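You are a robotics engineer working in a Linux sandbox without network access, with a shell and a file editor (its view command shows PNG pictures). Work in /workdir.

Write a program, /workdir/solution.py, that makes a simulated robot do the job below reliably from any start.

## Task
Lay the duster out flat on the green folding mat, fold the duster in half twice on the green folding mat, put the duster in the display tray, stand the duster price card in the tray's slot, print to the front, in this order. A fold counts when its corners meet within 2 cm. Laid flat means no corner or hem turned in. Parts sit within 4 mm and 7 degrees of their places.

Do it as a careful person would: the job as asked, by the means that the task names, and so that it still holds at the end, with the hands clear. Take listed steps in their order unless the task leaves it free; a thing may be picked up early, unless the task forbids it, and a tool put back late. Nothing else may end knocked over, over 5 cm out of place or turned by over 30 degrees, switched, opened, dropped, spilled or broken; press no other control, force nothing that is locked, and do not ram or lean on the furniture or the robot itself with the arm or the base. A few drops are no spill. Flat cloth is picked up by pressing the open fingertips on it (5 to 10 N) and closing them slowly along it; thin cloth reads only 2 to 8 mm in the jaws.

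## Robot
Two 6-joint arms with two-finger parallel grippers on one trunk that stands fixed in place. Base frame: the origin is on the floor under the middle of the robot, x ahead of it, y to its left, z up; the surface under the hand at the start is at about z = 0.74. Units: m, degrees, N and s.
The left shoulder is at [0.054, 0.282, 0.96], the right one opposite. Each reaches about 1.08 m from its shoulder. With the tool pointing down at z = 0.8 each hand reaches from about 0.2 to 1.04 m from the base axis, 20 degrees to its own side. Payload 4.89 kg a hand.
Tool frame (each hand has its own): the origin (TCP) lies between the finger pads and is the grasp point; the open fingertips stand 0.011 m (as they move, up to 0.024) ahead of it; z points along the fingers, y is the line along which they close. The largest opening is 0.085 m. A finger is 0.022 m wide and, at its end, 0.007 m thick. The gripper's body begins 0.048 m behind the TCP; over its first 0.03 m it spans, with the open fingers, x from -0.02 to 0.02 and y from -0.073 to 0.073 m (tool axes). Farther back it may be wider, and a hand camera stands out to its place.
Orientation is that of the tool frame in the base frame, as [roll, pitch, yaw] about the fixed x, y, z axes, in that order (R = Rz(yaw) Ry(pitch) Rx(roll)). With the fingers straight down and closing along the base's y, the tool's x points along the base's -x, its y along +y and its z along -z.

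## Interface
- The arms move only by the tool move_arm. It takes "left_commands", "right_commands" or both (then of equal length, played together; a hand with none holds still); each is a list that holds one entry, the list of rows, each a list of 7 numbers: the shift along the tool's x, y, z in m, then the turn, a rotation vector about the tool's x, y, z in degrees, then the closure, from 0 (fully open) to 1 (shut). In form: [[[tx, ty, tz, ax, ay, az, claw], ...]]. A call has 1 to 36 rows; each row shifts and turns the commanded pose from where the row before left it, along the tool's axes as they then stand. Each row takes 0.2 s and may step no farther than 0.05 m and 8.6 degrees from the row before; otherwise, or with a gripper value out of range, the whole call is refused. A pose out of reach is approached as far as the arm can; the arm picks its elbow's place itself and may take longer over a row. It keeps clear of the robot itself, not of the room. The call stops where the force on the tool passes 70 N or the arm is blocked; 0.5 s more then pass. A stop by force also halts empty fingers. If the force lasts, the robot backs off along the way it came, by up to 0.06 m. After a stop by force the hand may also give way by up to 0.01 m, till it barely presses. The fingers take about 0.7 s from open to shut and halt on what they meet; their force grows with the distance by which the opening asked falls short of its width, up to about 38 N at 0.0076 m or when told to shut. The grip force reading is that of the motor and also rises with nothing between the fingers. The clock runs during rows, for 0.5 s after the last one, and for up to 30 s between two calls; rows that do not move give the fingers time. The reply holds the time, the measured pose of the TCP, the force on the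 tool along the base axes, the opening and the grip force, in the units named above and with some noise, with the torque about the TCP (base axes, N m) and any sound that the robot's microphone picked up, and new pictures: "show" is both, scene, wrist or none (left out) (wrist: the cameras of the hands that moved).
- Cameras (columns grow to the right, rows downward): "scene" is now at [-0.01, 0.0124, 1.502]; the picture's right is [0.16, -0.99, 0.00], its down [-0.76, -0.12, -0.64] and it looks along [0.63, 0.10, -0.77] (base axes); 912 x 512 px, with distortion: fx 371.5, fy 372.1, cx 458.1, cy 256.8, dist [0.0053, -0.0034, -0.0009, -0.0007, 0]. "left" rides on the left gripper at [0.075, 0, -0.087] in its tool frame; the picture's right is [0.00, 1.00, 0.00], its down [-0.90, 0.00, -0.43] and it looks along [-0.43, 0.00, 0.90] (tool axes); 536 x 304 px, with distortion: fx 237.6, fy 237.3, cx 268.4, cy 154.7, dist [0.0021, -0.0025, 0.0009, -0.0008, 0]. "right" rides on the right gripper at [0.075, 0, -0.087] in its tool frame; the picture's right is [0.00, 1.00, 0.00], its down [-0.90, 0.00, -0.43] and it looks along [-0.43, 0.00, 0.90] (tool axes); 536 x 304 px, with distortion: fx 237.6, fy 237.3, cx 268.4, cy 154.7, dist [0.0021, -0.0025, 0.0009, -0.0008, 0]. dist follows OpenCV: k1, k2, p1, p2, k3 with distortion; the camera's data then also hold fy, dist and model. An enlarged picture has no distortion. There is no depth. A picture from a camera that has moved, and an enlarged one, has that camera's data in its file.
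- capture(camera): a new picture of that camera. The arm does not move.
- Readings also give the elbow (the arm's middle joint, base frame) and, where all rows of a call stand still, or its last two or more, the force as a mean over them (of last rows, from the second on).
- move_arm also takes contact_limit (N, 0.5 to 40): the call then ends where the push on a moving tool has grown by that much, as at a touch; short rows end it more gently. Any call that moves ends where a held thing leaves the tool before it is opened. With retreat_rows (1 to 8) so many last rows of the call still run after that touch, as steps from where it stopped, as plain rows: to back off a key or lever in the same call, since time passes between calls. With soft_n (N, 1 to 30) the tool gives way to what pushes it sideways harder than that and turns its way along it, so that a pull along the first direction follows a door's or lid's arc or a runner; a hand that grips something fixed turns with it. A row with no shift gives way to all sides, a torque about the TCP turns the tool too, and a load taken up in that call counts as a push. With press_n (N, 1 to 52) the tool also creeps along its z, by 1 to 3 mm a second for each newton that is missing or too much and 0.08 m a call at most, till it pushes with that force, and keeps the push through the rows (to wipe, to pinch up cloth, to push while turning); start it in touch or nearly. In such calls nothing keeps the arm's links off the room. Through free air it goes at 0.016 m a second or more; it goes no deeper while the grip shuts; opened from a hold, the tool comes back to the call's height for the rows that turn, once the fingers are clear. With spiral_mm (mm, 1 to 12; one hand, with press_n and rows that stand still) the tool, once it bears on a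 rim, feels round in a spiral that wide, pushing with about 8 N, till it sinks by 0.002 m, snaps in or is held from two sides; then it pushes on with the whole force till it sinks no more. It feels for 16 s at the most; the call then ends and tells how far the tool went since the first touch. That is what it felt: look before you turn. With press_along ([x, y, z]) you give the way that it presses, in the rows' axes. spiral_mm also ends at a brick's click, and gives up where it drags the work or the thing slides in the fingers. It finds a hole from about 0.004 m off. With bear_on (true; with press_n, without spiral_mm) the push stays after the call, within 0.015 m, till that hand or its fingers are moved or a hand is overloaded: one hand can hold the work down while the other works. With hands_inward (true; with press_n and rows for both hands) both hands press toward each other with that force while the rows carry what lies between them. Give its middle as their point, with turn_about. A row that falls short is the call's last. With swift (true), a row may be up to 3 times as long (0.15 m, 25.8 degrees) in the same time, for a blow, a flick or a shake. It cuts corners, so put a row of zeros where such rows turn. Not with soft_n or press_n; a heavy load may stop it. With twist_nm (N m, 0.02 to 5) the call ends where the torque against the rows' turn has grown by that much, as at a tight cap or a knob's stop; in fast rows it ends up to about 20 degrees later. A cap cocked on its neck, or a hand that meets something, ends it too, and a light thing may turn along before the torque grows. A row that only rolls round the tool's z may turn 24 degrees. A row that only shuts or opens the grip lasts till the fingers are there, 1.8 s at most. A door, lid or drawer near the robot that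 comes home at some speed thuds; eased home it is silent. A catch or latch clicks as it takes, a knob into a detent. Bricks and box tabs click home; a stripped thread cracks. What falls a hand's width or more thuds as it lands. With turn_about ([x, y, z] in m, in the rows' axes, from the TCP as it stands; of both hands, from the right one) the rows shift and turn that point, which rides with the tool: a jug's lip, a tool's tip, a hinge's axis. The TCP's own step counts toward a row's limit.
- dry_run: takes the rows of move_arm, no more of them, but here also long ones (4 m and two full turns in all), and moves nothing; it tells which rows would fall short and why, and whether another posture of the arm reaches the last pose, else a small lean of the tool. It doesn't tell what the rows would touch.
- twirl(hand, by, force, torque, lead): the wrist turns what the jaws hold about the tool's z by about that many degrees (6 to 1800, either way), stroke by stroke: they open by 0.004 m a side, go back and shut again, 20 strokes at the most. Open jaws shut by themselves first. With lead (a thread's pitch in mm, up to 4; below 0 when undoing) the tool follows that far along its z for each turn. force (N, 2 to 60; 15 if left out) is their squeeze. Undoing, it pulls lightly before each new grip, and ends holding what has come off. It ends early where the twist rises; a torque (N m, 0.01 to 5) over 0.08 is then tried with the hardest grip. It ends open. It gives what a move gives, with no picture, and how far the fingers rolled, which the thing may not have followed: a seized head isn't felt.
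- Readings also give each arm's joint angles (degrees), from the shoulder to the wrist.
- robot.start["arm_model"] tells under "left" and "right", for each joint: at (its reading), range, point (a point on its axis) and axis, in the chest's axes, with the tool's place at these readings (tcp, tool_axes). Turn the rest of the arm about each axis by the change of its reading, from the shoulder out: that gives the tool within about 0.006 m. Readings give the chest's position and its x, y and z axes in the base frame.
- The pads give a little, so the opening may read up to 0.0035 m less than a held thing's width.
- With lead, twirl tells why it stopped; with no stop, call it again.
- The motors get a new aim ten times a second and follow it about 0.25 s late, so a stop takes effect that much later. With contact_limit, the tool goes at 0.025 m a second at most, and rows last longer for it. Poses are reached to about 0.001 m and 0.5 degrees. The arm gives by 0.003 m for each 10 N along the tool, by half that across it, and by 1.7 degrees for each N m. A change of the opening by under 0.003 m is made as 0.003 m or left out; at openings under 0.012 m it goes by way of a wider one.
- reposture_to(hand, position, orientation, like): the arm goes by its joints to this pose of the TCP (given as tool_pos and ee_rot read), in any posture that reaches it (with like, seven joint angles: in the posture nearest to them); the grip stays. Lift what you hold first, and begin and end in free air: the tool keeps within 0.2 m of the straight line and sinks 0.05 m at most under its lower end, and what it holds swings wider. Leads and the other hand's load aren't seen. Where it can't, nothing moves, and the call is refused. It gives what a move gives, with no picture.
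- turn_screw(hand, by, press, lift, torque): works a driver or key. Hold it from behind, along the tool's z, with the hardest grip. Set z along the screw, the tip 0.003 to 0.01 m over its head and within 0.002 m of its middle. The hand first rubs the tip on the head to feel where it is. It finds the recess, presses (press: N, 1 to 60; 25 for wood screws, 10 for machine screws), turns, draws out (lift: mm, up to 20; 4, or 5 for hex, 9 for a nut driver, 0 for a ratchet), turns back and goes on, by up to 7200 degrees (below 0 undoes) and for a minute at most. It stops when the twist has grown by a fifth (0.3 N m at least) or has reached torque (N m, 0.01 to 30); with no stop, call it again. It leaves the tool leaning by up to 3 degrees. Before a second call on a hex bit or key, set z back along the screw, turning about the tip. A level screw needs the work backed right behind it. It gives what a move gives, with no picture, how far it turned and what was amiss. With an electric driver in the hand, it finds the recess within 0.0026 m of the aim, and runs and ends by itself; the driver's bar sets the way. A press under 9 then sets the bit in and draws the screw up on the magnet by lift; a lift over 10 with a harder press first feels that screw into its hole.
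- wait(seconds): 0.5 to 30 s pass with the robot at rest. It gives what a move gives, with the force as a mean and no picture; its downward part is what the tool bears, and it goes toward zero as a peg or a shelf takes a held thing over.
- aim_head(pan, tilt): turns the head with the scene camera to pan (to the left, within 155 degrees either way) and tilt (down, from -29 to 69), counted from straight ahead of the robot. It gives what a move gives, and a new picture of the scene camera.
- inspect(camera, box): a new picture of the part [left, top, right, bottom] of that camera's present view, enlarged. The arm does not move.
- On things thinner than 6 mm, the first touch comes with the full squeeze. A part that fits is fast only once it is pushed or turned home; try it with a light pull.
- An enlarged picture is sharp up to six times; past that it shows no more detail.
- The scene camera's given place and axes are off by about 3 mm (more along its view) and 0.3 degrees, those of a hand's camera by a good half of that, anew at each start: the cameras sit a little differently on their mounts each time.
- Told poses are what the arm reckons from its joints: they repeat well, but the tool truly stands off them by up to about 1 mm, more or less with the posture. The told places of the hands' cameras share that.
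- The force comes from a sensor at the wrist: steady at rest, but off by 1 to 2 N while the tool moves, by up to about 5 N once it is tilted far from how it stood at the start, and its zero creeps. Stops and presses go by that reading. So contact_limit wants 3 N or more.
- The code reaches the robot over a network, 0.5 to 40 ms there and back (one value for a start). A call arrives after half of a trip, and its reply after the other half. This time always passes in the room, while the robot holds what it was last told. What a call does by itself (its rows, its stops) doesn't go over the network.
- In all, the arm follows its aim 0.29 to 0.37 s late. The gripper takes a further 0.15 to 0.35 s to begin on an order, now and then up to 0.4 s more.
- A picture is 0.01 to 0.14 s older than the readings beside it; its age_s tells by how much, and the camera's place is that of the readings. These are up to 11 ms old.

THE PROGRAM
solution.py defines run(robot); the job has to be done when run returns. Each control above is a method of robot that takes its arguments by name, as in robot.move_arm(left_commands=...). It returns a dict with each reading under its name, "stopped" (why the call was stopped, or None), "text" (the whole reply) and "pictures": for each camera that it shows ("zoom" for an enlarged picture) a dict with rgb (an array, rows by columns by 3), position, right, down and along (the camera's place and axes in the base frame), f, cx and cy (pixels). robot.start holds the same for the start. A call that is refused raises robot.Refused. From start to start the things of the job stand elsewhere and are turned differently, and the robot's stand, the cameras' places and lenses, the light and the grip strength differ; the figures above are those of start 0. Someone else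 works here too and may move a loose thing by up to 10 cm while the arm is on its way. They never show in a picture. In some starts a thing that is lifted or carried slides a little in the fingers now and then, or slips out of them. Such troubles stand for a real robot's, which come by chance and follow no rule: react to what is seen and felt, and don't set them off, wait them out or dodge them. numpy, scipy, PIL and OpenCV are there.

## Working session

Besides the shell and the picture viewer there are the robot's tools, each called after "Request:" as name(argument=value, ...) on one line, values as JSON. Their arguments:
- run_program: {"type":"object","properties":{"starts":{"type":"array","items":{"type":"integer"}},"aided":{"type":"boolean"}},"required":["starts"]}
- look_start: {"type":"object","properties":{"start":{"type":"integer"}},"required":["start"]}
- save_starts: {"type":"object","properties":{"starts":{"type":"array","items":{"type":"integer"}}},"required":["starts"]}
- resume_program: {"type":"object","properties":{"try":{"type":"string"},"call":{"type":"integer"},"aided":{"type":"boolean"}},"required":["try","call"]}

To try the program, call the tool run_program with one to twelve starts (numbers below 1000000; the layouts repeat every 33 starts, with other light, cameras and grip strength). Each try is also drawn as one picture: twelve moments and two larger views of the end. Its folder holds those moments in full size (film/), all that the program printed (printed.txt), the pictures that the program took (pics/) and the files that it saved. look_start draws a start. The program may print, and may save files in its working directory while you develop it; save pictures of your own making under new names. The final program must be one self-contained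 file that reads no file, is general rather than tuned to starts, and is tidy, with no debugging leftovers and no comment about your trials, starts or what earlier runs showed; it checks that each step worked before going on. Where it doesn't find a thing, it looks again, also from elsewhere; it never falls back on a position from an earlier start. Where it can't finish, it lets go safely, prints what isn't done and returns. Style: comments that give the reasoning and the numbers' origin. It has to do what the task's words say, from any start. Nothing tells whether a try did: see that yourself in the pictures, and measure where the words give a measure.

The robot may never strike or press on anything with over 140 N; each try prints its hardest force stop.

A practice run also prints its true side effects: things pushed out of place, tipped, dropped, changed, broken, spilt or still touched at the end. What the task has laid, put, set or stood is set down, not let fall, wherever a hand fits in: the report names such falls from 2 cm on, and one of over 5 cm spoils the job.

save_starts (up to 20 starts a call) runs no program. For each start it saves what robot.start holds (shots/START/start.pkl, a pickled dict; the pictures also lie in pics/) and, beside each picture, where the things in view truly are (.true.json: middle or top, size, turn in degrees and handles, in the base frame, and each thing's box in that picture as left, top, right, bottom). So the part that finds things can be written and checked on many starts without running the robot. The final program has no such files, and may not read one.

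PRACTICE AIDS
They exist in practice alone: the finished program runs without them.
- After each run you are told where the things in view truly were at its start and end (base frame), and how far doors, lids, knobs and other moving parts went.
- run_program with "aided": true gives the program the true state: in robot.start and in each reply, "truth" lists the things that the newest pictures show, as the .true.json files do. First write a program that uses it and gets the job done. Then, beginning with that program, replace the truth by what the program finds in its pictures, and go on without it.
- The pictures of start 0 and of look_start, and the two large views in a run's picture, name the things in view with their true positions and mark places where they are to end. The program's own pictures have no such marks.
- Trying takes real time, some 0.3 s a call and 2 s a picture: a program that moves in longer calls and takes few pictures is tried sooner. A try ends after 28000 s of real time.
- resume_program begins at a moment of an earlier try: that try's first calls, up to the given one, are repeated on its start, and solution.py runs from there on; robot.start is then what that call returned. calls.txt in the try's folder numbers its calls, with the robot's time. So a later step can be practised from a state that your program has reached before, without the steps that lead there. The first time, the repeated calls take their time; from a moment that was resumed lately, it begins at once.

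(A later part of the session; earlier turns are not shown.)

```bash
cd /workdir; python3 - <<'EOF'
from PIL import Image
d='runs/074_start516/pics/'
names=['185_zoom','186_zoom','187_zoom','224_zoom','225_zoom','226_zoom','235_zoom','236_zoom','237_zoom','259_zoom','260_zoom','261_zoom']
W,H=520,330
sheet=Image.new('RGB',(W*3,H*4))
for i,n in enumerate(names):
    im=Image.open(d+n+'.png').convert('RGB'); im.thumbnail((W,H)); sheet.paste(im,((i%3)*W,(i//3)*H))
sheet.save('view/s516.png')
EOF
sed -n 506,667p solution.py; sed -n 756,776p solution.py; sed -n 1148,1308p solution.py
```

```text
class Duster:
    """The duster as one patch shows it."""

    def __init__(self, patch, mask):
        self.patch, self.mask = patch, mask
        self.stripes = patch.stripes() * ndimage.binary_erosion(mask, iterations=2)
        self.cells = patch.places[mask]
        self.middle, self.area = self.cells.mean(0), mask.sum() * patch.pitch ** 2
        rim = ndimage.gaussian_filter1d(patch.outline(mask), 1.5, axis=0, mode='wrap')
        way = np.r_[0, np.cumsum(np.linalg.norm(np.diff(rim, axis=0), axis=1))]
        self.rim = np.stack([np.interp(np.arange(0, way[-1], 0.002), way, c) for c in rim.T], 1)     # every 2 mm
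        self.square = self.check()
        self.orient(X, Y)

    def orient(self, right, back):
        """Counts corners and sides with the check's lines nearest to these directions as right and back."""
        self.axes = placed(np.array([right, back, UP]), Thing(ZERO, self.square.turn))
        self.ends, self.bows = self.quadrangle()

    def inward(self, place, radius=0.04):
        near = np.linalg.norm(self.cells - place, axis=1) < radius
        return unit(level(self.cells[near].mean(0) - place))

    def corner(self, k):
        """A true corner is square, has straight hems, and a red line meets each hem some 0.04 m from it."""
        tip = self.rim[k]
        hems = [line_through(self.rim.take(k + side * np.arange(3, 21), axis=0, mode='wrap')) for side in (-1, 1)]
        a, b = hems[0][1], hems[1][1]
        angle = np.degrees(np.arccos(np.clip(a @ b, -1, 1)))
        blunt = max(abs(across(d) @ (tip - p)) for p, d, _ in hems)
        shape = np.exp(-((angle - 92) / 35) ** 2 - ((hems[0][2] + hems[1][2]) / 0.003) ** 2 - (blunt / 0.007) ** 2)
        reach, run = np.linspace(0.031, 0.043, 13)[:, None, None], np.linspace(0.005, 0.04, 18)[:, None]
        check = min(self.patch.sample(self.stripes, tip + reach * p + run * q).mean(1).max() for p, q in ((a, b), (b, a)))
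        return Corner(tip, self.inward(tip), shape * (0.4 + 0.6 * min(check / 0.08, 1)))

    def corners(self):
        """Every place where the outline juts out, with its merit (0 to 1) as a corner of the cloth."""
        jut = np.linalg.norm(self.rim - (np.roll(self.rim, 10, 0) + np.roll(self.rim, -10, 0)) / 2, axis=1)
        outside = self.patch.sample(ndimage.uniform_filter(self.mask.astype(float), int(0.03 / self.patch.pitch)), self.rim) < 0.46
        peaks = (jut == ndimage.maximum_filter1d(jut, 17, mode='wrap')) & (jut > 0.004) & outside
        return [self.corner(k) for k in np.flatnonzero(peaks)]

    def handles(self, lane, tried):
        """Pairs of places for the left hand and the right; first those that are most likely the ends of one hem.

        The line between them will be turned to the bearing lane. It may start from as far as 25 degrees beyond
        straight back, or the arms would cross. At first a pair that needs little turning is preferred; later
        any will do, except the one just tried."""
        def worth(pair):
            a, b = pair
            # The ends of a hem are true corners, at most a side apart, with the cloth all on one side of them.
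            span, line = norm(b.at - a.at), unit(b.at - a.at)
            one_sided = abs(np.sign((self.cells - a.at) @ across(line)).mean())
            worth = (a.merit + b.merit + 0.4 * one_sided + 8 * min(span, 0.3) - 30 * max(span - DUSTER - 0.02, 0)
                     - 30 * max(0.16 - span, 0))
            if not tried:
                return worth - 1.5 * (1 - line @ toward(0.65 * lane))
            # Drawn out, the duster shows a hem as a straight stretch of its outline.
            straight = np.mean([np.linalg.norm(self.rim - place, axis=1).min() < 0.015 for place in np.linspace(a.at, b.at, 20)])
            again = all(any(norm(level(c.at - place)) < 0.06 for place in tried) for c in pair)
            return worth - 0.4 * (1 - line @ toward(lane)) + straight - 2 * again
        pairs = [(a, b) for a, b in itertools.permutations(self.corners(), 2)
                 if abs(wrap(bearing(b.at - a.at) - 35 - lane * 110 / 180)) < 80]
        return sorted(pairs, key=worth, reverse=True)

    def check(self):
        """Where the duster would lie if it were flat, going by the turn and the phase of its check."""
        weights = (self.stripes[self.mask] - 0.04).clip(0)
        cells, weights = self.cells[weights > 0], weights[weights > 0]

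        def wave(turn):
            return weights @ np.exp(2j * np.pi * (cells @ toward(turn)) / CHECK)
        turn = max(np.arange(-45., 45), key=lambda turn: abs(wave(turn)) + abs(wave(turn + 90)))
        middle = ZERO
        for along in (turn, turn + 90):
            seen = self.rim @ toward(along)
            line = np.angle(wave(along)) * CHECK / (2 * np.pi)
            middle = middle + toward(along) * (line + CHECK * round(((seen.min() + seen.max()) / 2 - line) / CHECK))
        return Thing(middle, turn)

    def quadrangle(self):
        """The outline's farthest places along the check's diagonals, in the order of CORNERS, and how far each side bows."""
        picks = [np.argmax(self.rim @ corner) for corner in CORNERS @ self.axes]
        ends, bows = self.rim[picks], []
        for a, b in zip(picks, np.roll(picks, -1)):
            arcs = [np.arange(p, p + (q - p) % len(self.rim) + 1) for p, q in ((a, b), (b, a))]
            side = self.rim.take(min(arcs, key=len), axis=0, mode='wrap')
            bows.append(np.abs((side - self.rim[a]) @ across(unit(self.rim[b] - self.rim[a]))).max())
        return ends * [1, 1, 0], np.array(bows)

    def folds(self, slack=0.):
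        """0, 1 or 2 if the duster lies neatly flat, folded once from side to side, or folded twice; else None.

        The least that turns in at a corner or hem is some 0.02 m; layers 0.02 m out of line widen a fold by 0.01 m."""
        sides = np.linalg.norm(np.roll(self.ends, -1, 0) - self.ends, axis=1)
        miss = np.linalg.norm(self.square.at + CORNERS @ self.axes - self.ends, axis=1).max()
        if sides.min() > 0.3 - slack and sides.max() < DUSTER + 0.015 and max(miss, self.bows.max() + 0.001) < 0.012 + slack:
            return 0
        # Folded, the cloth fills the box round it; only the ends of a fold may be rounded.
        low, high = np.percentile(self.rim @ self.axes[:2].T, (8, 92), axis=0)
        over = high - low - DUSTER / 2
        fill = self.area / np.prod(high - low)
        if abs(over[0] + 0.002) < 0.012 and abs(over[1] - DUSTER / 2) < 0.012 and fill > 0.93 and self.bows[LEFT] < 0.012:
            return 1
        return 2 if abs(over - 0.007).max() < 0.021 and fill > 0.88 and sides.min() > 0.135 and self.bows.max() < 0.022 else None

    def gap(self):
        """How far the corners of a twice folded duster are seen apart, at its back left.

        The top layer's hems lie MARGIN from its outer red lines, and one that is turned aside makes the outline bow.
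        With even halves the open side is 0.155 m long; what the upper half has more, the lower one lacks."""
        right, back, _ = self.axes
        near = self.rim[np.linalg.norm(self.rim - self.ends[3], axis=1) < 0.06]
        corner = right * np.percentile(near @ right, 5) + back * np.percentile(near @ back, 95)
        offsets = np.linspace(0.025, 0.075, 51)
        short = np.hypot(self.red_line(corner - 0.045 * back, right, offsets) - MARGIN,
                         self.red_line(corner + 0.045 * right, -back, offsets) - MARGIN)
        long = norm(self.ends[3] - self.ends[0]) - 0.155
        return max(short, 1.6 * long, self.bows[[BACK, LEFT]].max())

    def red_line(self, near, way, offsets):
        """How far from near, along way, a red line crosses it: the offset with the most red within 0.025 m either side."""
        run = np.linspace(-0.025, 0.025, 25)[:, None] * across(way)
        return max(offsets, key=lambda offset: self.patch.sample(self.stripes, near + offset * way + run).mean())

    def crossing(self, side, share=0.5):
        """Where a red line meets this side of the outline, at about that share of its length; and the way inward."""
        inward = -unit(CORNERS[side] + CORNERS[side - 3]) @ self.axes
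        near = self.ends[side] + share * (self.ends[side - 3] - self.ends[side])
        near = near + across(inward) * self.red_line(near + 0.035 * inward, across(inward), np.linspace(-0.02, 0.02, 41))
        return self.edge(near, inward), inward

    def edge(self, near, inward):
        """Where the line through near, along inward, meets the outline."""
        rim = self.rim[np.linalg.norm(self.rim - near, axis=1) < 0.035] - near
        if not len(rim):
            raise Setback('the duster has no straight edge where one should be')
        return near + inward * (rim[np.argsort(np.abs(rim @ across(inward)))[:8]] @ inward).mean()

    def offset(self, view, place):
        """How far outline and check round place lie, in a close view, from where they were seen; None if gone."""
        close = Patch([view], point(*place[:2], CLOTH), 0.05)
        cloth = ndimage.binary_closing(np.pad(close.yellowish(), 3, 'edge'), iterations=2)[3:-3, 3:-3]
        now = np.dstack([cloth, 2 * close.stripes() * cloth]).astype(np.float32)
        then = np.dstack([self.patch.sample(image, close.places) for image in (self.mask, 2 * self.stripes)])
        now, then = (cv2.GaussianBlur(image, (0, 0), 1.5) for image in (now, then))
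        play = 16       # mm
        misfit = cv2.matchTemplate(now, then[play:-play, play:-play], cv2.TM_SQDIFF) / (101 - 2 * play) ** 2
        shifts = np.moveaxis(np.mgrid[-play:play + 1, -play:play + 1], 0, -1)[..., ::-1]
        best = np.unravel_index(np.argmin(misfit + 1e-5 * (shifts ** 2).sum(-1)), misfit.shape)
        return shifts[best] @ close.steps if misfit[best] < 0.1 else None


def find_duster(patch):
    mask = patch.piece(patch.yellowish(), 0.004, ~patch.pale() & (patch.hue() < 0.93))
    return None if mask is None else Duster(patch, mask)


# ---------------------------------------------------------------- looking round, and the hands' basic moves

Grasp = namedtuple('Grasp', 'spot heading lean swing', defaults=(ZERO, 0.))

    def survey(self):
        """Looks at everything, and gives the duster."""
        self.look_out()
        self.look_beside(self.far)
        # Two halves, one after the other along the picture's short side, give about 1 mm a pixel.
        along = toward(self.facing(self.near, ZERO))
        views = [self.zoom(self.near, placed(box(part, (-0.25, 0.25), (0,)), Thing(ZERO, bearing(along))))
                 for part in ((-0.24, 0.04), (0.03, 0.33))]
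        duster = find_duster(Patch(views, point(0, 0.03, CLOTH), 0.32))
        if duster and duster.middle[0] < 0.19:
            return duster
        # Else it is on the tray's side, or farther off: then it is found in the cameras' whole pictures first.
        for hand in (self.far, self.near):
            whole = View(self.robot.capture(camera=hand)['pictures'][hand], self)
            rough = find_duster(Patch([whole], point(0.1, 0.05, 4 * CLOTH), (0.55, 0.4), 0.002))
            if rough:
                views = [self.zoom(hand, np.vstack([rough.rim - 0.04, rough.rim + 0.04]) * [1, 1, 0])]
                duster = find_duster(Patch(views, rough.middle, 0.25)) or rough
                return duster
        raise Setback('the duster is nowhere to be seen')

class Folder(Layer):
    def drape(self, start, way, travel, low, opening, splay=0, rolls=(30, 35)):
        """Trails the duster down from above start; rolls are how far the fingers lean back at first and at last.

        Its hems touch from a height of 0.15 to 0.12 m. That stretch is as shallow as the way allows, or they
        would turn under; the rest is a quarter circle that keeps the lower half dragging."""
        path = ((0, 0.152), (travel - 0.115, 0.115), (travel - 0.07, 0.083), (travel - 0.035, 0.045),
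                (travel - 0.01, 0.02), (travel, low))
        turn = self.line()[1]
        turn += wrap(2 * (bearing(across(way)) - turn)) / 2      # across the way, whichever way round the hands are
        stations = [(*(start + run * way + height * UP), turn) for run, height in path]
        self.carry(stations[:3], splay, -rolls[0] * way, step=0.02)
        self.carry(stations[3:], splay, -rolls[1] * way, step=0.02)
        self.let_go(HANDS, opening)

    def fold_once(self, duster):
        """Leaves the fold at the right and the hems at the left."""
        hems = {self.west: duster.crossing(LEFT), self.east: duster.crossing(RIGHT)}
        # The middle red line marks the fold; 0.014 m inside the hem, the fingers' whole width of 0.022 m is on the cloth.
        self.pinch(duster, {h: Grasp(edge + 0.014 * inward + CLOTH * UP, bearing(inward), ZERO, 90)
                            for h, (edge, inward) in hems.items()}, 0.055, 7)
        self.lift(HANG, step=0.025)
        self.tauten(2, self.span + 0.02)
        middle, turn = self.line()
        start = (-0.015, -0.02) @ self.folding + HANG * UP
        self.carry([(*(middle + (start - middle) * k), turn + (90 + 90 * self.flank - turn) * k)
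                    for k in np.linspace(0, 1, 7)[1:]], step=0.025, rest=3)
        self.tauten(2, self.span + 0.01)
        # The way down begins as far off as the hands reach.
        first = -0.05 if self.flank else max(self.base('right')[0] - 1.045, -0.075)
        self.drape((first, -0.02) @ self.folding, self.folding[0], 0.165 - first, 0.008, 0.04, rolls=(30, 25))

    def stagger(self, duster):
        """Slides the upper hem back at its middle till a strip of the lower one lies bare; gives the new view and that width."""
        for _ in range(4):
            edge, inward = duster.crossing(LEFT)
            # The upper layer's first red line tells where its hem is. If that layer juts out, the whole is wider.
            bare = duster.red_line(edge, inward, np.linspace(0.03, 0.075, 46)) - MARGIN
            hidden = 2 * max((duster.crossing(RIGHT)[0] - edge) @ inward - DUSTER / 2, 0) * (bare < 0.003)
            if bare > 0.008:
                return duster, bare
            spot = edge + (bare + 0.022) * inward + 0.005 * UP
            pose = self.stance(self.west, Grasp(spot, bearing(inward)), 0.055)
            pose = shifted(pose, self.close_in(duster, {self.west: spot}, {self.west: pose}, 0.055)[self.west])
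            self.stroke({self.west: pose}, {self.west: (0.016 - bare + hidden) * inward}, 3, 0.055, pace=0.015)
            duster = self.survey()
            if duster.folds() != 1:
                break
        raise Setback('the upper layer would not slide back')

    def fold_again(self, duster):
        """Leaves the second fold at the front.

        Fingers pressed on two layers draw up only the upper one. So that one is slid back, and one hand pinches the
        bare strip of the lower one, whose ridge then carries both. The other pinches the first fold, which joins them."""
        duster, bare = self.stagger(duster)
        (edge, _), (loop, _) = duster.crossing(LEFT), duster.crossing(RIGHT)
        inward, west, east = unit(loop - edge), self.west, self.east
        # The leaning fingers get both layers with their lowest edge from 0 to 0.01 m beyond the fold; it is 0.011 m from their middle.
        spot = loop - 0.0065 * inward + 0.005 * UP
        pose = self.stance(east, Grasp(spot, bearing(-inward), -14 * inward), 0.05)
        strip = edge + (0.45 * bare + 0.01) * inward
        self.pinch(duster, {west: Grasp(strip + CLOTH * UP, bearing(inward), 30 * inward)}, 0.055, 7)
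        self.move({west: [self.reach(west, strip + 0.004 * inward + 0.035 * UP, *self.pose(west)[1:])]}, step=0.015)
        # That lift drags the duster by some millimetres, so the second hand looks only now.
        for deeper in (0, 0.004, -0.003):
            self.move({east: [self.above(east, spot, pose, 0.05)]}, opening=0.05, rest=1, show='wrist')
            offset = duster.offset(self.shown(east), loop)
            self.touch_down({east: shifted(pose, (-0.003 * inward if offset is None else offset) - deeper * inward)}, 0.05)
            self.squeeze([east], 0.05, 5)
            if self.width(east) >= TWO_LAYERS:
                break
            self.grip([east], [0.05] * 3)
        else:
            raise Spoilt('the hand did not get both layers')
        self.lift(0.06, norm(self.tips('left') - self.tips('right')) - 0.004, splay=18, step=0.015)
        self.tauten(1.2, self.span + 0.02)
        self.lay_square()

    def lay_square(self):
        """Trails the duster down by its second fold, which ends 0.125 m from the mat's middle."""
        (x, y, _), turn = self.line()
        first = 0.1 if self.flank else 0.15
        start = (0.09, first) @ self.folding
        self.carry([(x, y, HANG, turn), (*start[:2], HANG, 90 * self.flank)], 18, step=0.025, rest=3)
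        self.drape(start, -self.folding[1], first + 0.125, 0.012, 0.025, 18, (20, 35))

    def scoop(self, duster):
        """Takes the ends of the second fold and lifts the duster by them.

        A finger drawn over the top would shift the upper half. So the hands lean far over: the upper
        finger comes straight down, while the lower one slides along the mat and under the fold."""
        line = unit(duster.ends[1] - duster.ends[0])
        back = across(line) * np.sign(across(line) @ duster.axes[1])
        roll, openings = 32 * back, np.linspace(0.04, 0, 8)
        inward = {self.west: line, self.east: -line}
        spots = {h: duster.edge(end + 0.02 * inward[h], back) for h, end in zip(inward, duster.ends)}
        poses = {h: self.stance(h, Grasp(spots[h] + 0.023 * back, bearing(inward[h]), roll + 14 * inward[h], -90 * self.flank), 0)
                 for h in inward}
        # Seen from an upright hand, the fold's height does not shift its place across the fold.
        offsets = self.close_in(duster, spots, {h: p._replace(lean=14 * inward[h]) for h, p in poses.items()}, openings[0])
        for depth in (0.023, 0.028):
            ways = {}
            for h, pose in poses.items():
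                lower = axes(pose)[:, 1] * -np.sign(axes(pose)[2, 1])
                goal = spots[h] + (depth + offsets[h] @ back) * back
                ways[h] = [on_tips(goal + level(lower) * o / 2, *pose[1:], o) for o in openings]
            self.touch_down({h: shifted(ways[h][0], -0.015 * back) for h in ways}, openings[0])
            self.move(ways, step=0.008, opening=openings, rest=3)
            if max(map(self.width, HANDS)) > 0.008:
                self.grip(HANDS, [0] * 4)
            poses = {h: pose for h, pose in poses.items() if self.width(h) < TWO_LAYERS}
            if not poses:
                break
            self.let_go(list(poses), openings[0])
        else:
            raise Spoilt('the fold could not be picked up')
        self.lift(0.02, splay=14, lean=roll, step=0.02)
        middle, turn = self.line()
        self.carry([(*(middle + run * back)[:2], z, turn) for run, z in ((0.03, 0.08), (0.08, 0.16), (0.1, 0.2))], 14, step=0.025)
        if self.width(self.west) < TWO_LAYERS:
            raise Spoilt('the inner layer has dropped out')

    def pat(self, duster):
        """Presses the free corners down. They curl up by as much as 0.015 m, and one that was turned in tends to turn in again."""
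        for k in range(4) if duster.area > DUSTER ** 2 / 2 else [3]:
            inward = unit(duster.ends[k - 1] - duster.ends[k]) + unit(duster.ends[k - 3] - duster.ends[k])
            spot = duster.ends[k] + 0.012 * inward + 0.006 * UP
            hand = min(HANDS, key=lambda h: norm(spot - self.base(h)))
            pose = self.stance(hand, Grasp(spot, bearing(inward) + 90), 0, play=45)
            self.approach({hand: [self.above(hand, spot, pose, 0)]}, {hand: pose}, opening=0)
            self.stroke({hand: pose}, {hand: -0.002 * inward}, 4)

    def lay_again(self, duster):
        """Hanging once more lets a layer that was slid back come forward again."""
        self.scoop(duster)
        self.lay_square()

    def carry_to_tray(self, duster):
        """Lifts the duster by the ends of its second fold and trails it down into the tray."""
        if self.tray is None:
            raise Setback('the tray is not in view')
        self.scoop(duster)
        # It hangs 0.015 m inside the back wall, and the fingers open as far inside the front one.
        self.carry([(*placed(point(0, 0.06, 0.22), self.tray), self.tray.turn)], 14, step=0.025, rest=2, show='wrist')
        if not tray_stays(self.shown('right'), self.tray):
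            raise Setback('the tray has been moved')
        self.carry([(*placed(point(0, 0.088, 0.18), self.tray), self.tray.turn)], 14, step=0.02)
        self.drape(placed(point(0, 0.088, 0.002), self.tray), toward(self.tray.turn - 90), 0.166, 0.012, 0.025, 14, (0, 20))

    def in_tray(self, duster):
        """The tray's inner walls are 0.107 m from its middle."""
        ends = placed(duster.ends - self.tray.at, Thing(ZERO, -self.tray.turn)) if self.tray else np.ones((1, 3))
        return np.abs(ends[:, :2]).max() < 0.107


# ---------------------------------------------------------------- the price card

GRIP_DEPTH = 0.022   # how far the fingertips come down the card's faces
```

View /workdir/view/s516.png

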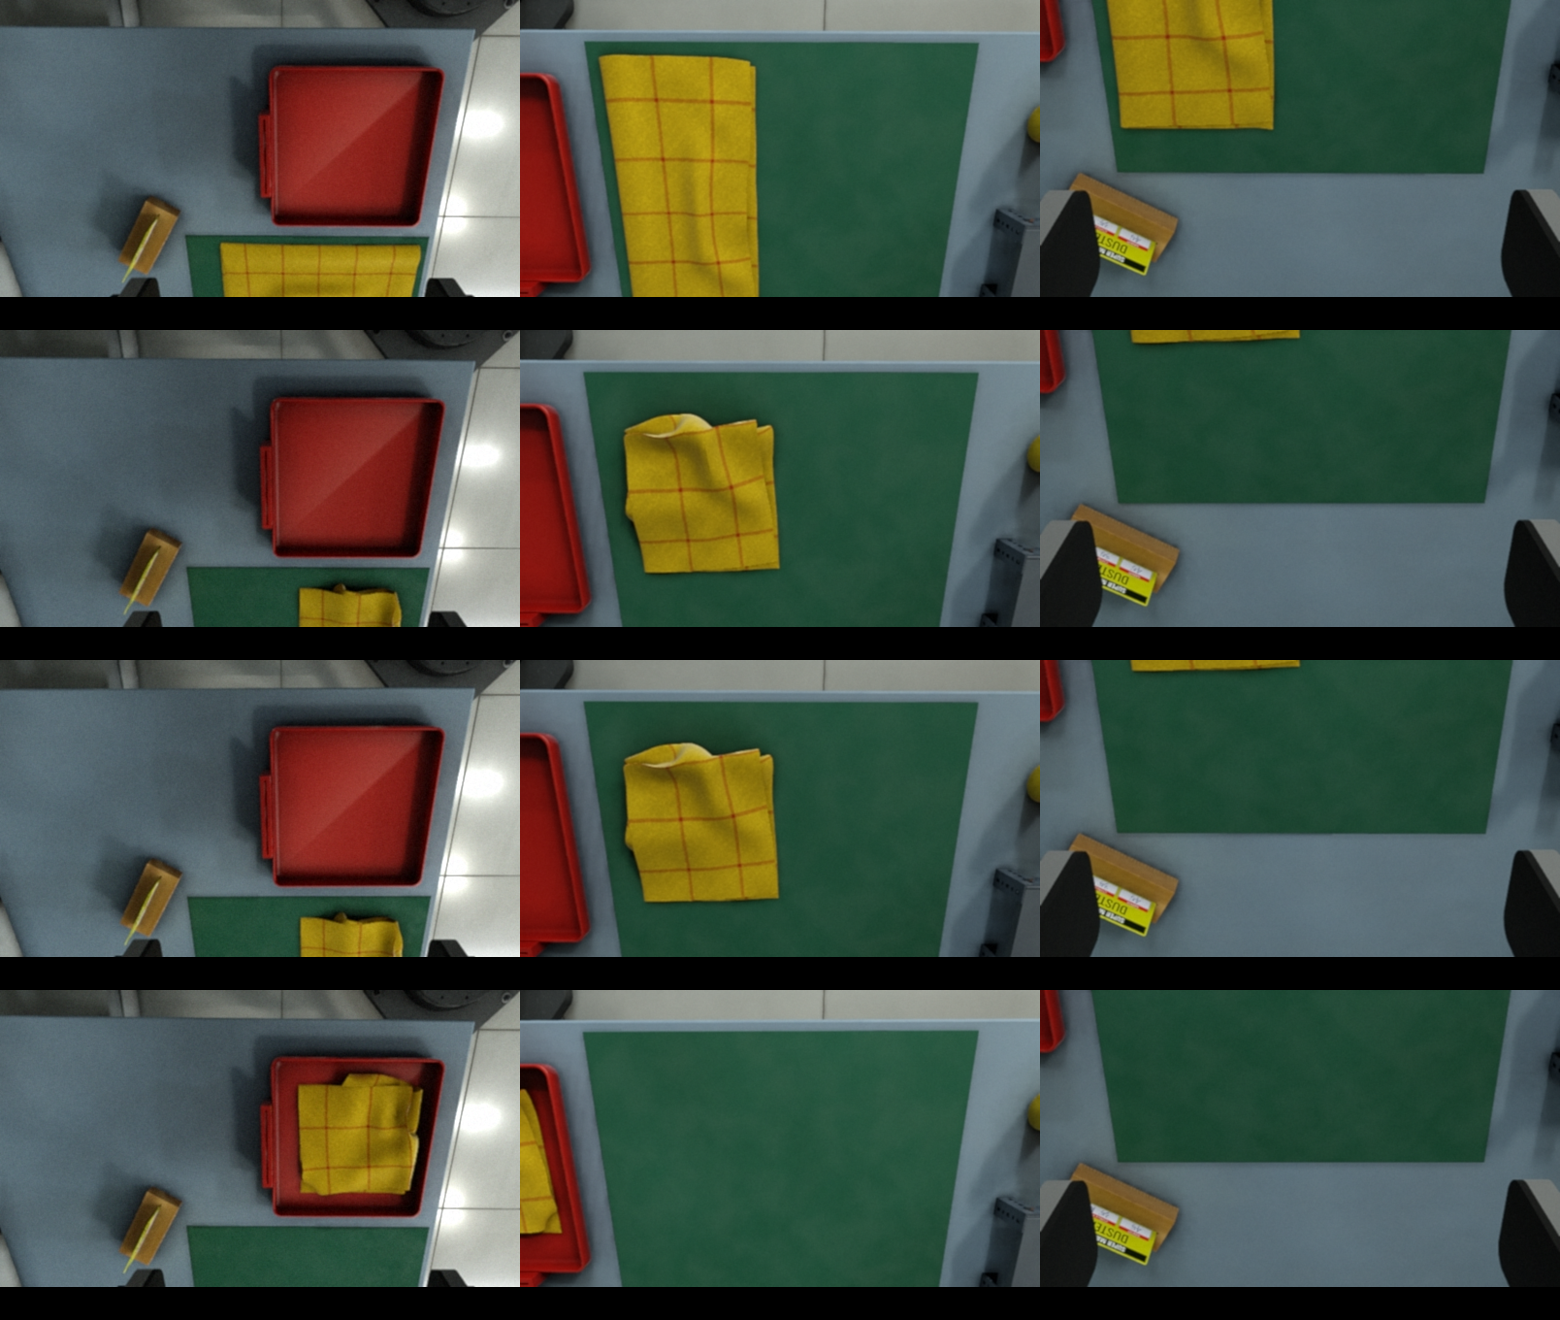

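```bash
cd /workdir; ls -t dev | head -30; sed -n 271,312p solution.py; sed -n 669,755p solution.py; cat runs/074_start516/pics/225_zoom.json; ls runs/072_start345 runs/071_start* | head -30; nproc
```

```text
lint.py
k15.py
v11.py
v10.py
k2.py
flat.py
v4.py
k14.py
p13.sh
t39.py
log.py
k13.py
t38.py
t37.py
t36.py
t35.py
sm.py
t34.py
t33.py
t32.py
ed.py
v12.py
t31.py
k12.py
k11.py
r1.py
t30.py
g2.py
g1.py
k10.py
class View:
    """A picture, with its camera placed in the work frame."""

    def __init__(self, picture, arms):
        self.rgb = np.asarray(picture['rgb'], np.float32)
        self.eye = arms.local(picture['position'])
        self.axes = np.array([picture[k] for k in ('right', 'down', 'along')]) @ arms.frame
        self.focal = np.array([picture['f'], picture.get('fy', picture['f'])])
        self.middle = np.array([picture['cx'], picture['cy']])
        self.dist = np.array(picture.get('dist', np.zeros(5)), float)

    def pixels(self, places):
        d = (np.asarray(places) - self.eye) @ self.axes.T
        x, y = np.moveaxis(np.clip(d[..., :2] / np.maximum(d[..., 2:], 1e-3), -2, 2), -1, 0)
        k1, k2, p1, p2, k3 = self.dist
        r2 = x * x + y * y
        radial = 1 + r2 * (k1 + r2 * (k2 + r2 * k3))
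        bent = [x * radial + 2 * p1 * x * y + p2 * (r2 + 2 * x * x), y * radial + p1 * (r2 + 2 * y * y) + 2 * p2 * x * y]
        return np.stack(bent, -1) * self.focal + self.middle

    def colours(self, places):
        """The colours seen at a grid of places; black outside the picture."""
        at = self.pixels(places).astype(np.float32)
        return cv2.remap(self.rgb, at[..., 0], at[..., 1], cv2.INTER_LINEAR)

    def moved(self, places, origin, normal):
        """Where the lines of sight to places meet the plane through origin."""
        rays = places - self.eye
        return self.eye + rays * ((origin - self.eye) @ normal) / (rays @ normal)[..., None]


class Patch:
    """Views from one place drawn to scale on a plane: columns run along first, rows along second."""

    def __init__(self, views, middle, half, pitch=0.001, first=X, second=Y):
        count = np.round(np.broadcast_to(half, 2) / pitch).astype(int)
        self.pitch, self.steps = pitch, np.array([first, second]) * pitch
        self.corner = middle - count @ self.steps
        cells = np.stack(np.meshgrid(*(np.arange(2 * n + 1) for n in count)), -1)
        self.places = self.place(cells)
        self.view = views[0]
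        self.rgb = np.max([view.colours(self.places) for view in views], 0)
class Hands(Arms):
    def __init__(self, robot):
        super().__init__(robot)
        self.tray = self.stand = None
        self.span, self.grips, self.dodge = 0., {}, ()
        self.doubted = np.full(3, np.inf)      # where the duster lay when a close view last failed to match
        self.mount = {}      # each hand's camera in its tool frame
        for h in HANDS:
            view = View(robot.start['pictures'][h], self)
            view.eye, view.axes = (view.eye - self.at(h)) @ self.tool(h), view.axes @ self.tool(h)
            self.mount[h] = view

    def zoom(self, hand, places):
        """An enlarged view of these places from the hand's camera."""
        camera = self.mount[hand]
        at = camera.pixels((np.asarray(places) - self.at(hand)) @ self.tool(hand))
        size = np.array(camera.rgb.shape[1::-1])
        low = np.clip(at.min(0), 0, size - 20)
        high = np.clip(at.max(0), low + 20, size)
        picture = self.robot.inspect(camera=hand, box=[int(x) for x in (*low, *high)])['pictures']['zoom']
        return View(picture, self)

    def shown(self, hand):
        return View(self.now['pictures'][hand], self)

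    def set_frame(self, middle, turn):
        self.origin = self.origin + self.frame @ middle
        self.frame = self.frame @ Rotation.from_euler('z', turn, degrees=True).as_matrix()

    def find_work(self):
        """Sets the work frame on the mat: x toward the tray, y away from the table's front."""
        picture = self.robot.start['pictures']['scene']
        for pan in (0, -35, 35, -70, 70, None):
            middle, turn, sided = find_mat(View(picture, self), point(0.65, 0), (0.6, 1.0)) or (ZERO, 0, False)
            if sided:
                break
            if pan is None:
                raise Setback('green mat and tray are nowhere to be seen')
            # The hands may be in the way, so they are drawn back before the head looks round.
            self.move({h: [Pose(point(0.35, -SIDE[h] * 0.5, 0.35), -SIDE[h] * 30)] for h in HANDS})
            picture = self.robot.aim_head(pan=pan, tilt=45)['pictures']['scene']
        self.set_frame(middle, turn)
        self.near, self.far = sorted(HANDS, key=lambda h: norm(self.base(h)))
        # From the table's end the left hand reaches only the mat's front and its tray side. Then the hands
        # change places, the right one reaching over the left, and the work keeps to that corner of the mat.
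        self.flank = norm(level(self.base('left') - point(-0.14, 0.135))) > 1.1
        self.west, self.east = HANDS[::-1] if self.flank else HANDS      # away from the tray, and toward it
        self.lane = 180 * self.flank                                     # the bearing from the left hand to the right one
        self.home = point(0.025, -0.025) * self.flank                    # where the flat duster's middle goes
        self.back = 0.07 if self.flank else 0.135                        # how far back both hands get
        self.folding = np.array([-Y, -X] if self.flank else [X, Y])      # the folding's right and back: it is mirrored
        self.look_out(show='wrist')
        mat = find_mat(self.shown(self.near), ZERO, 0.5)
        if mat and norm(mat[0]) < 0.03:
            self.set_frame(*mat[:2])
        self.seek()

    def facing(self, hand, place):
        """The side of the mat that the hand looks along when it looks away from its shoulder."""
        return 90 * round(bearing(place - self.base(hand)) / 90)

    def look_out(self, **options):
        """One hand goes high over the mat and the other over the tray's side of it, leaning clear of the first."""
        mat, side = point(0, 0.01), point(0.32, 0.03)
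        lean = ZERO if self.far == 'right' else 25 * Y
        self.approach({self.near: [self.gaze(self.near, mat, 0.58, self.facing(self.near, mat))],
                       self.far: [self.gaze(self.far, side, 0.55, self.facing(self.far, side), lean)]},
                      opening=JAW, rest=1, **options)

    def look_beside(self, hand):
        """Notes where tray and card stand are now."""
        view = self.zoom(hand, box((0.08, 0.52), (-0.25, 0.38), (0,)))
        self.tray = find_tray([view], point(0.33, 0)) or self.tray
        self.stand = find_stand([view], point(0.33, 0.1)) or self.stand
        return view

    def seek(self):
        """Finds tray and card stand. From aside the card can hide its stand, so the right hand also looks from above."""
        self.look_out()
        view = self.look_beside(self.far)
        for place in (point(0.3, 0.15), point(0.25, 0.3), point(0.4, 0)):
            if self.tray and self.stand:
                break
            self.approach({'right': [self.gaze('right', place, 0.42, 180)]}, rest=1)
            view = self.look_beside('right')
        return view

{"position": [0.668, 0.3131, 1.2996], "right": [0.706, 0.7082, 0.0025], "down": [0.6389, -0.6384, 0.4293], "along": [0.3056, -0.3015, -0.9031], "f": 499.0, "cx": 269.3, "cy": 328.5, "age_s": 0.017}runs/071_start206:
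calls.txt
data.pkl
film
film.png
log.txt
pics
printed.txt
solution.py

runs/071_start213:
calls.txt
data.pkl
film
film.png
log.txt
pics
printed.txt
solution.py

runs/071_start239:
calls.txt
data.pkl
film
film.png
log.txt
pics
printed.txt
solution.py

2
```

```bash
cd /workdir; for f in $(ls -t dev/*.py | head -8); do echo "#### $f"; head -40 $f; done | cut -c1-200; grep -n "#D" src/a8.py src/a3.py | cut -c1-260
```

```text
#### dev/lint.py
import ast,builtins,re,dis,types
src=open('/workdir/solution.py').read(); ns={}; exec(compile(src,'s','exec'),ns)
def codes(c):
    yield c
    for k in c.co_consts:
        if isinstance(k,types.CodeType): yield from codes(k)
for c in codes(compile(src,'s','exec')):
    for i in dis.get_instructions(c):
        if i.opname=='LOAD_GLOBAL' and i.argval not in ns and not hasattr(builtins,i.argval): print('undefined',i.argval,c.co_name)
T=ast.parse(src)
for n in ast.walk(T):
    if isinstance(n,(ast.FunctionDef,ast.ClassDef)) and len(re.findall(r'\b'+n.name+r'\b',src))<2: print('unused',n.name)
    if isinstance(n,ast.FunctionDef):
        names=[x for x in ast.walk(n) if isinstance(x,ast.Name)]
        for v in {x.id for x in names if isinstance(x.ctx,ast.Store)}-{x.id for x in names if isinstance(x.ctx,ast.Load)}-{'_'}: print('unused var',n.name,v)
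        for a in n.args.args:
            if a.arg not in {x.id for x in names} and a.arg!='self': print('unused arg',n.name,a.arg)
for k in ns:
    if k.isupper() and len(re.findall(r'\b'+k+r'\b',src))<2: print('unused const',k)
for a in set(re.findall(r'self\.(\w+)',src)):
    if len(re.findall(r'\.'+a+r'\b',src))<2 and 'def '+a not in src: print('attr once',a)
#### dev/k15.py
def run(robot):
    now = robot.start; spy = Spy(robot); spy.start = pickle.load(open('/workdir/shots/26/start.pkl', 'rb'))
    s = Job(spy); s.now = now; s.closure = {h: float(np.clip(1 - s.width(h) / JAW, 0, 1)) for h in HANDS}
    s.find_work()
    try:
        for k in range(3):
            try: s.unsnag(s.survey()); print('FREE'); break
            except Setback as e: print('Setback', e); s.put_back()
        s.survey()
    except Exception: print(traceback.format_exc())
    finish(s)
#### dev/v11.py
from v4 import *
ims=[];nm=[]
for s in (272,305,338,371,279,345):
    d='/workdir/runs/072_start%d'%s; S=store(d); Q=surveys(d)
    T=[e for e in S if e['tag']=='tray']
    v,t,F,tt=Q[-3]; ims.append(plain(v,t,F,half=0.11,pitch=0.0008,c=(0.065,-0.09))); nm.append(str(s))
for s in (272,305,338,371,279,345):
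    d='/workdir/runs/072_start%d'%s; S=store(d)
    e=[e for e in S if e['tag']=='tray'][-1]; F=Fr(e['frame']); ims.append(plain([View(e['pic'],F)],e['truth'].get('duster'),F,half=0.11,pitch=0.0008,c=(0.345,-0.06))); nm.append(str(s))
for s in (272,305,338,371,279,345):
    d='/workdir/runs/072_start%d'%s; Q=surveys(d)
    v,t,F,tt=Q[{272:8,305:10,338:10,371:11,279:6,345:6}[s]]; ims.append(plain(v,t,F,half=0.2,pitch=0.00146,c=(0.025,-0.025))); nm.append(str(s))
mont(ims,6,'/workdir/view/v.png',nm)
#### dev/v10.py
from v4 import *
mm=lambda v:(np.asarray(v)*1000).round()
d='/workdir/runs/072_start59'; Q=surveys(d); acc=None; ims=[]
for k in range(10,21):
    v,t,F,tt=Q[k]; P=Patch(v,point(0,0,0.002),0.26,0.002,X,-Y); m=P.yellowish()&~P.pale()
    acc=m.astype(int) if acc is None else acc+m
print(acc.max(), mm(P.places[acc==acc.max()].min(0)), mm(P.places[acc==acc.max()].max(0)), (acc==acc.max()).sum())
for k in (8,9,10,11,12,17):
    v,t,F,tt=Q[k]; ims.append(plain(v,t,F,half=0.13,pitch=0.0006,c=(0.08,-0.07)))
mont(ims,3,'/workdir/view/v.png',list('abcdef'))
#### dev/k2.py
real_run = run
class Job(Job):
    def __init__(s, robot): super().__init__(robot); P['job'] = s
def run(robot):
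    P['moves'] = MOVES; P['lax'] = 9
    try: real_run(Spy(robot))
    except Exception as e: print('FAIL', traceback.format_exc()[-700:])
    print('CARD', {k: v for k, v in TRUTH.get('duster price card', {}).items() if k in ('centre', 'yaw', 'tilt')})
    finish(P['job'])
MOVES = 20
#### dev/flat.py
import re,glob,numpy as np
for f in sorted(glob.glob('/workdir/runs/0[4-9]*/log.txt')):
    for l in open(f):
        m=re.search(r'SURVEY (\d+).*folds (\S+) area (\S+) at \[(.*?)\].*sides \[(.*?)\] bows \[(.*?)\] miss \[(.*?)\].*open (\S+) top (\S+) true \[(.*?)\]',l)
        if not m or m[2]!='None': continue
        v=lambda k:np.array(m[k].split(),int)
        s,b,mi,t=v(5),v(6),v(7),v(10)
        if s.min()>=294 and s.max()<335 and mi.max()<=18 and b.max()<=15: print(f.split('/')[-2],m[1],m[3],s,b,mi,'|',m[8],m[9],t)
#### dev/v4.py
from v2 import *
def store(d): return pickle.load(open(d+'/data.pkl','rb')) if os.path.exists(d+'/data.pkl') else []
def surveys(d):
    S=store(d); out=[]
    for k,e in enumerate(S):
        if e['tag']=='survey0':
            F=Fr(e['frame']); out.append(([View(e['pic'],F),View(S[k+1]['pic'],F)],S[k+1]['truth'].get('duster'),F,e['t']))
    return out
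def plain(v,t,F,half=0.26,pitch=0.0016,c=ZERO):
    P=Patch(v,point(c[0],c[1],0.002),half,pitch,X,-Y); im=np.ascontiguousarray(np.clip(P.rgb[...,::-1]*1.3,0,255).astype(np.uint8))
    px=lambda q:tuple(int(round(x)) for x in (q-P.corner)@np.linalg.pinv(P.steps))
    if t:
        for k,p in enumerate(F.local(t['own_corners'])): cv2.circle(im,px(v[0].moved(p,0.002*UP,UP)),4,(255,0,0) if p[2]<0.006 else (0,0,255),1)
    return im
if __name__=='__main__':
    n=sys.argv[1]; ks=[int(x) for x in sys.argv[2].split(',')] if sys.argv[2]!='all' else None; cols=int(sys.argv[3]); sel=[int(x) for x in sys.argv[4].split(',')] if len(sys.argv)>4 and sys.argv[4]!=
    pitch=float(sys.argv[5]) if len(sys.argv)>5 else 0.0016
    ims=[];nm=[]
    for d in runs(n):
        s=int(d.split('start')[-1])
        if sel and s not in sel: continue
        Q=surveys(d)
        for k in (ks or range(len(Q))):
            if -len(Q)<=k<len(Q): v,t,F,tt=Q[k]; ims.append(plain(v,t,F,pitch=pitch)); nm.append(f'{s}/{k} '+(str(t['lies_open']) if t else ''))
            else: ims.append(np.zeros((10,10,3),np.uint8)); nm.append('')
    mont(ims,cols,'/workdir/view/v.png',nm)
#### dev/k14.py
GROUPS = {8: (0, [-0.0203, -0.0395, 1.5016]), 15: (0, [-0.0199, -0.0411, 1.5034]), 41: (1, [-0.032, -0.0622, 1.511]), 48: (1, [-0.0246, -0.0473, 1.5028]), 74: (2, [-0.017, -0.041, 1.5071]), 81: (2, [-
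def fake(idx, shift=None, centre=None, tray=False, mirror=False):
    S = pickle.load(open('/workdir/runs/066_start12/data.pkl', 'rb'))
    class F:
        def __init__(s, f): s.origin, s.frame = f
        local = Arms.local
    if tray: es = [[e for e in S if e['tag'] == 'tray'][0]]
    else:
        k = [k for k, e in enumerate(S) if e['tag'] == 'survey0'][idx]; es = S[k:k + 2]
    vs = [View(e['pic'], F(e['frame'])) for e in es]
    at = point(0.34, -0.05, 0.008) if tray else point(0, 0.03, CLOTH)
    if centre is not None: shift = centre - find_duster(Patch(vs, at, 0.32)).ends.mean(0)
    for v in vs: v.eye = v.eye + (ZERO if shift is None else shift)
    if mirror:
        M = np.array([-X, Y, UP]) if tray else np.array([-Y, -X, UP])
        for v in vs: v.eye, v.axes = v.eye @ M + (0.68 * X if tray else 0), v.axes @ M
    d = find_duster(Patch(vs, at, 0.25 if tray else 0.32))
    d.orient(*((-X, Y) if tray else (-Y, -X))); print('  fake', d.folds(), mm(d.ends[:, :2]).tolist(), round(d.gap(), 3))
    return d
Duster.offset = lambda s, v, p: ZERO
class Air(Job):
    def holds(s, h): return s.closure[h] == 1 and s.gripping
    gripping = False
    def width(s, h): return 0.004 if s.gripping and s.closure[h] == 1 else s.now[h + '_grip_width']
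    def squeeze(s, *a): s.gripping = True; return super().squeeze(*a)
    def scoop(s, *a): s.gripping = True; return super().scoop(*a)
    def let_go(s, hands, o):
        s.gripping = False; super().let_go(hands, o)
    def tauten(s, t, most):
        line = unit(level(s.tips('right') - s.tips('left')))
        s.move({h: [shifted(s.pose(h), SIDE[h] * line * 0.007)] for h in HANDS}, rest=1); s.span = (s.tips('right') - s.tips('left')) @ line
    def touch_down(s, poses, o):
        print('   clear', [round(s.clearance(p, o) * 1000) for p in poses.values()], *[(h[0], round(p.heading), p.lean[:2].round()) for h, p in poses.items()]); super().touch_down(poses, o)
    def carry(s, stations, *a, **k):
        print('   carry', np.round(stations[-1], 2)); super().carry(stations, *a, **k); print('     ', *[(h[0], round(s.pose(h).heading), s.pose(h).lean[:2].round(), round(s.now[h + '_joint angles'][-
    def survey(s): s.look_out(); return s.next

def dry(s, ways):
    rows, _ = s.rows(ways, 0.2, 40)
    c = {h + '_commands': [[[*map(float, row), float(s.closure[h])] for row in rows[h][:36]]] for h in rows}
src/a8.py:22:                if folds == 2: print('  gap', round(gap, 4))  #D
src/a8.py:38:                    print('STEP', folds, 'again' * (step == self.lay_again))  #D
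src/a8.py:39:                if step == self.pat: print('PAT')  #D
src/a3.py:170:        print('  offset', shifts[best], round(float(misfit[best]), 3))  #D
```

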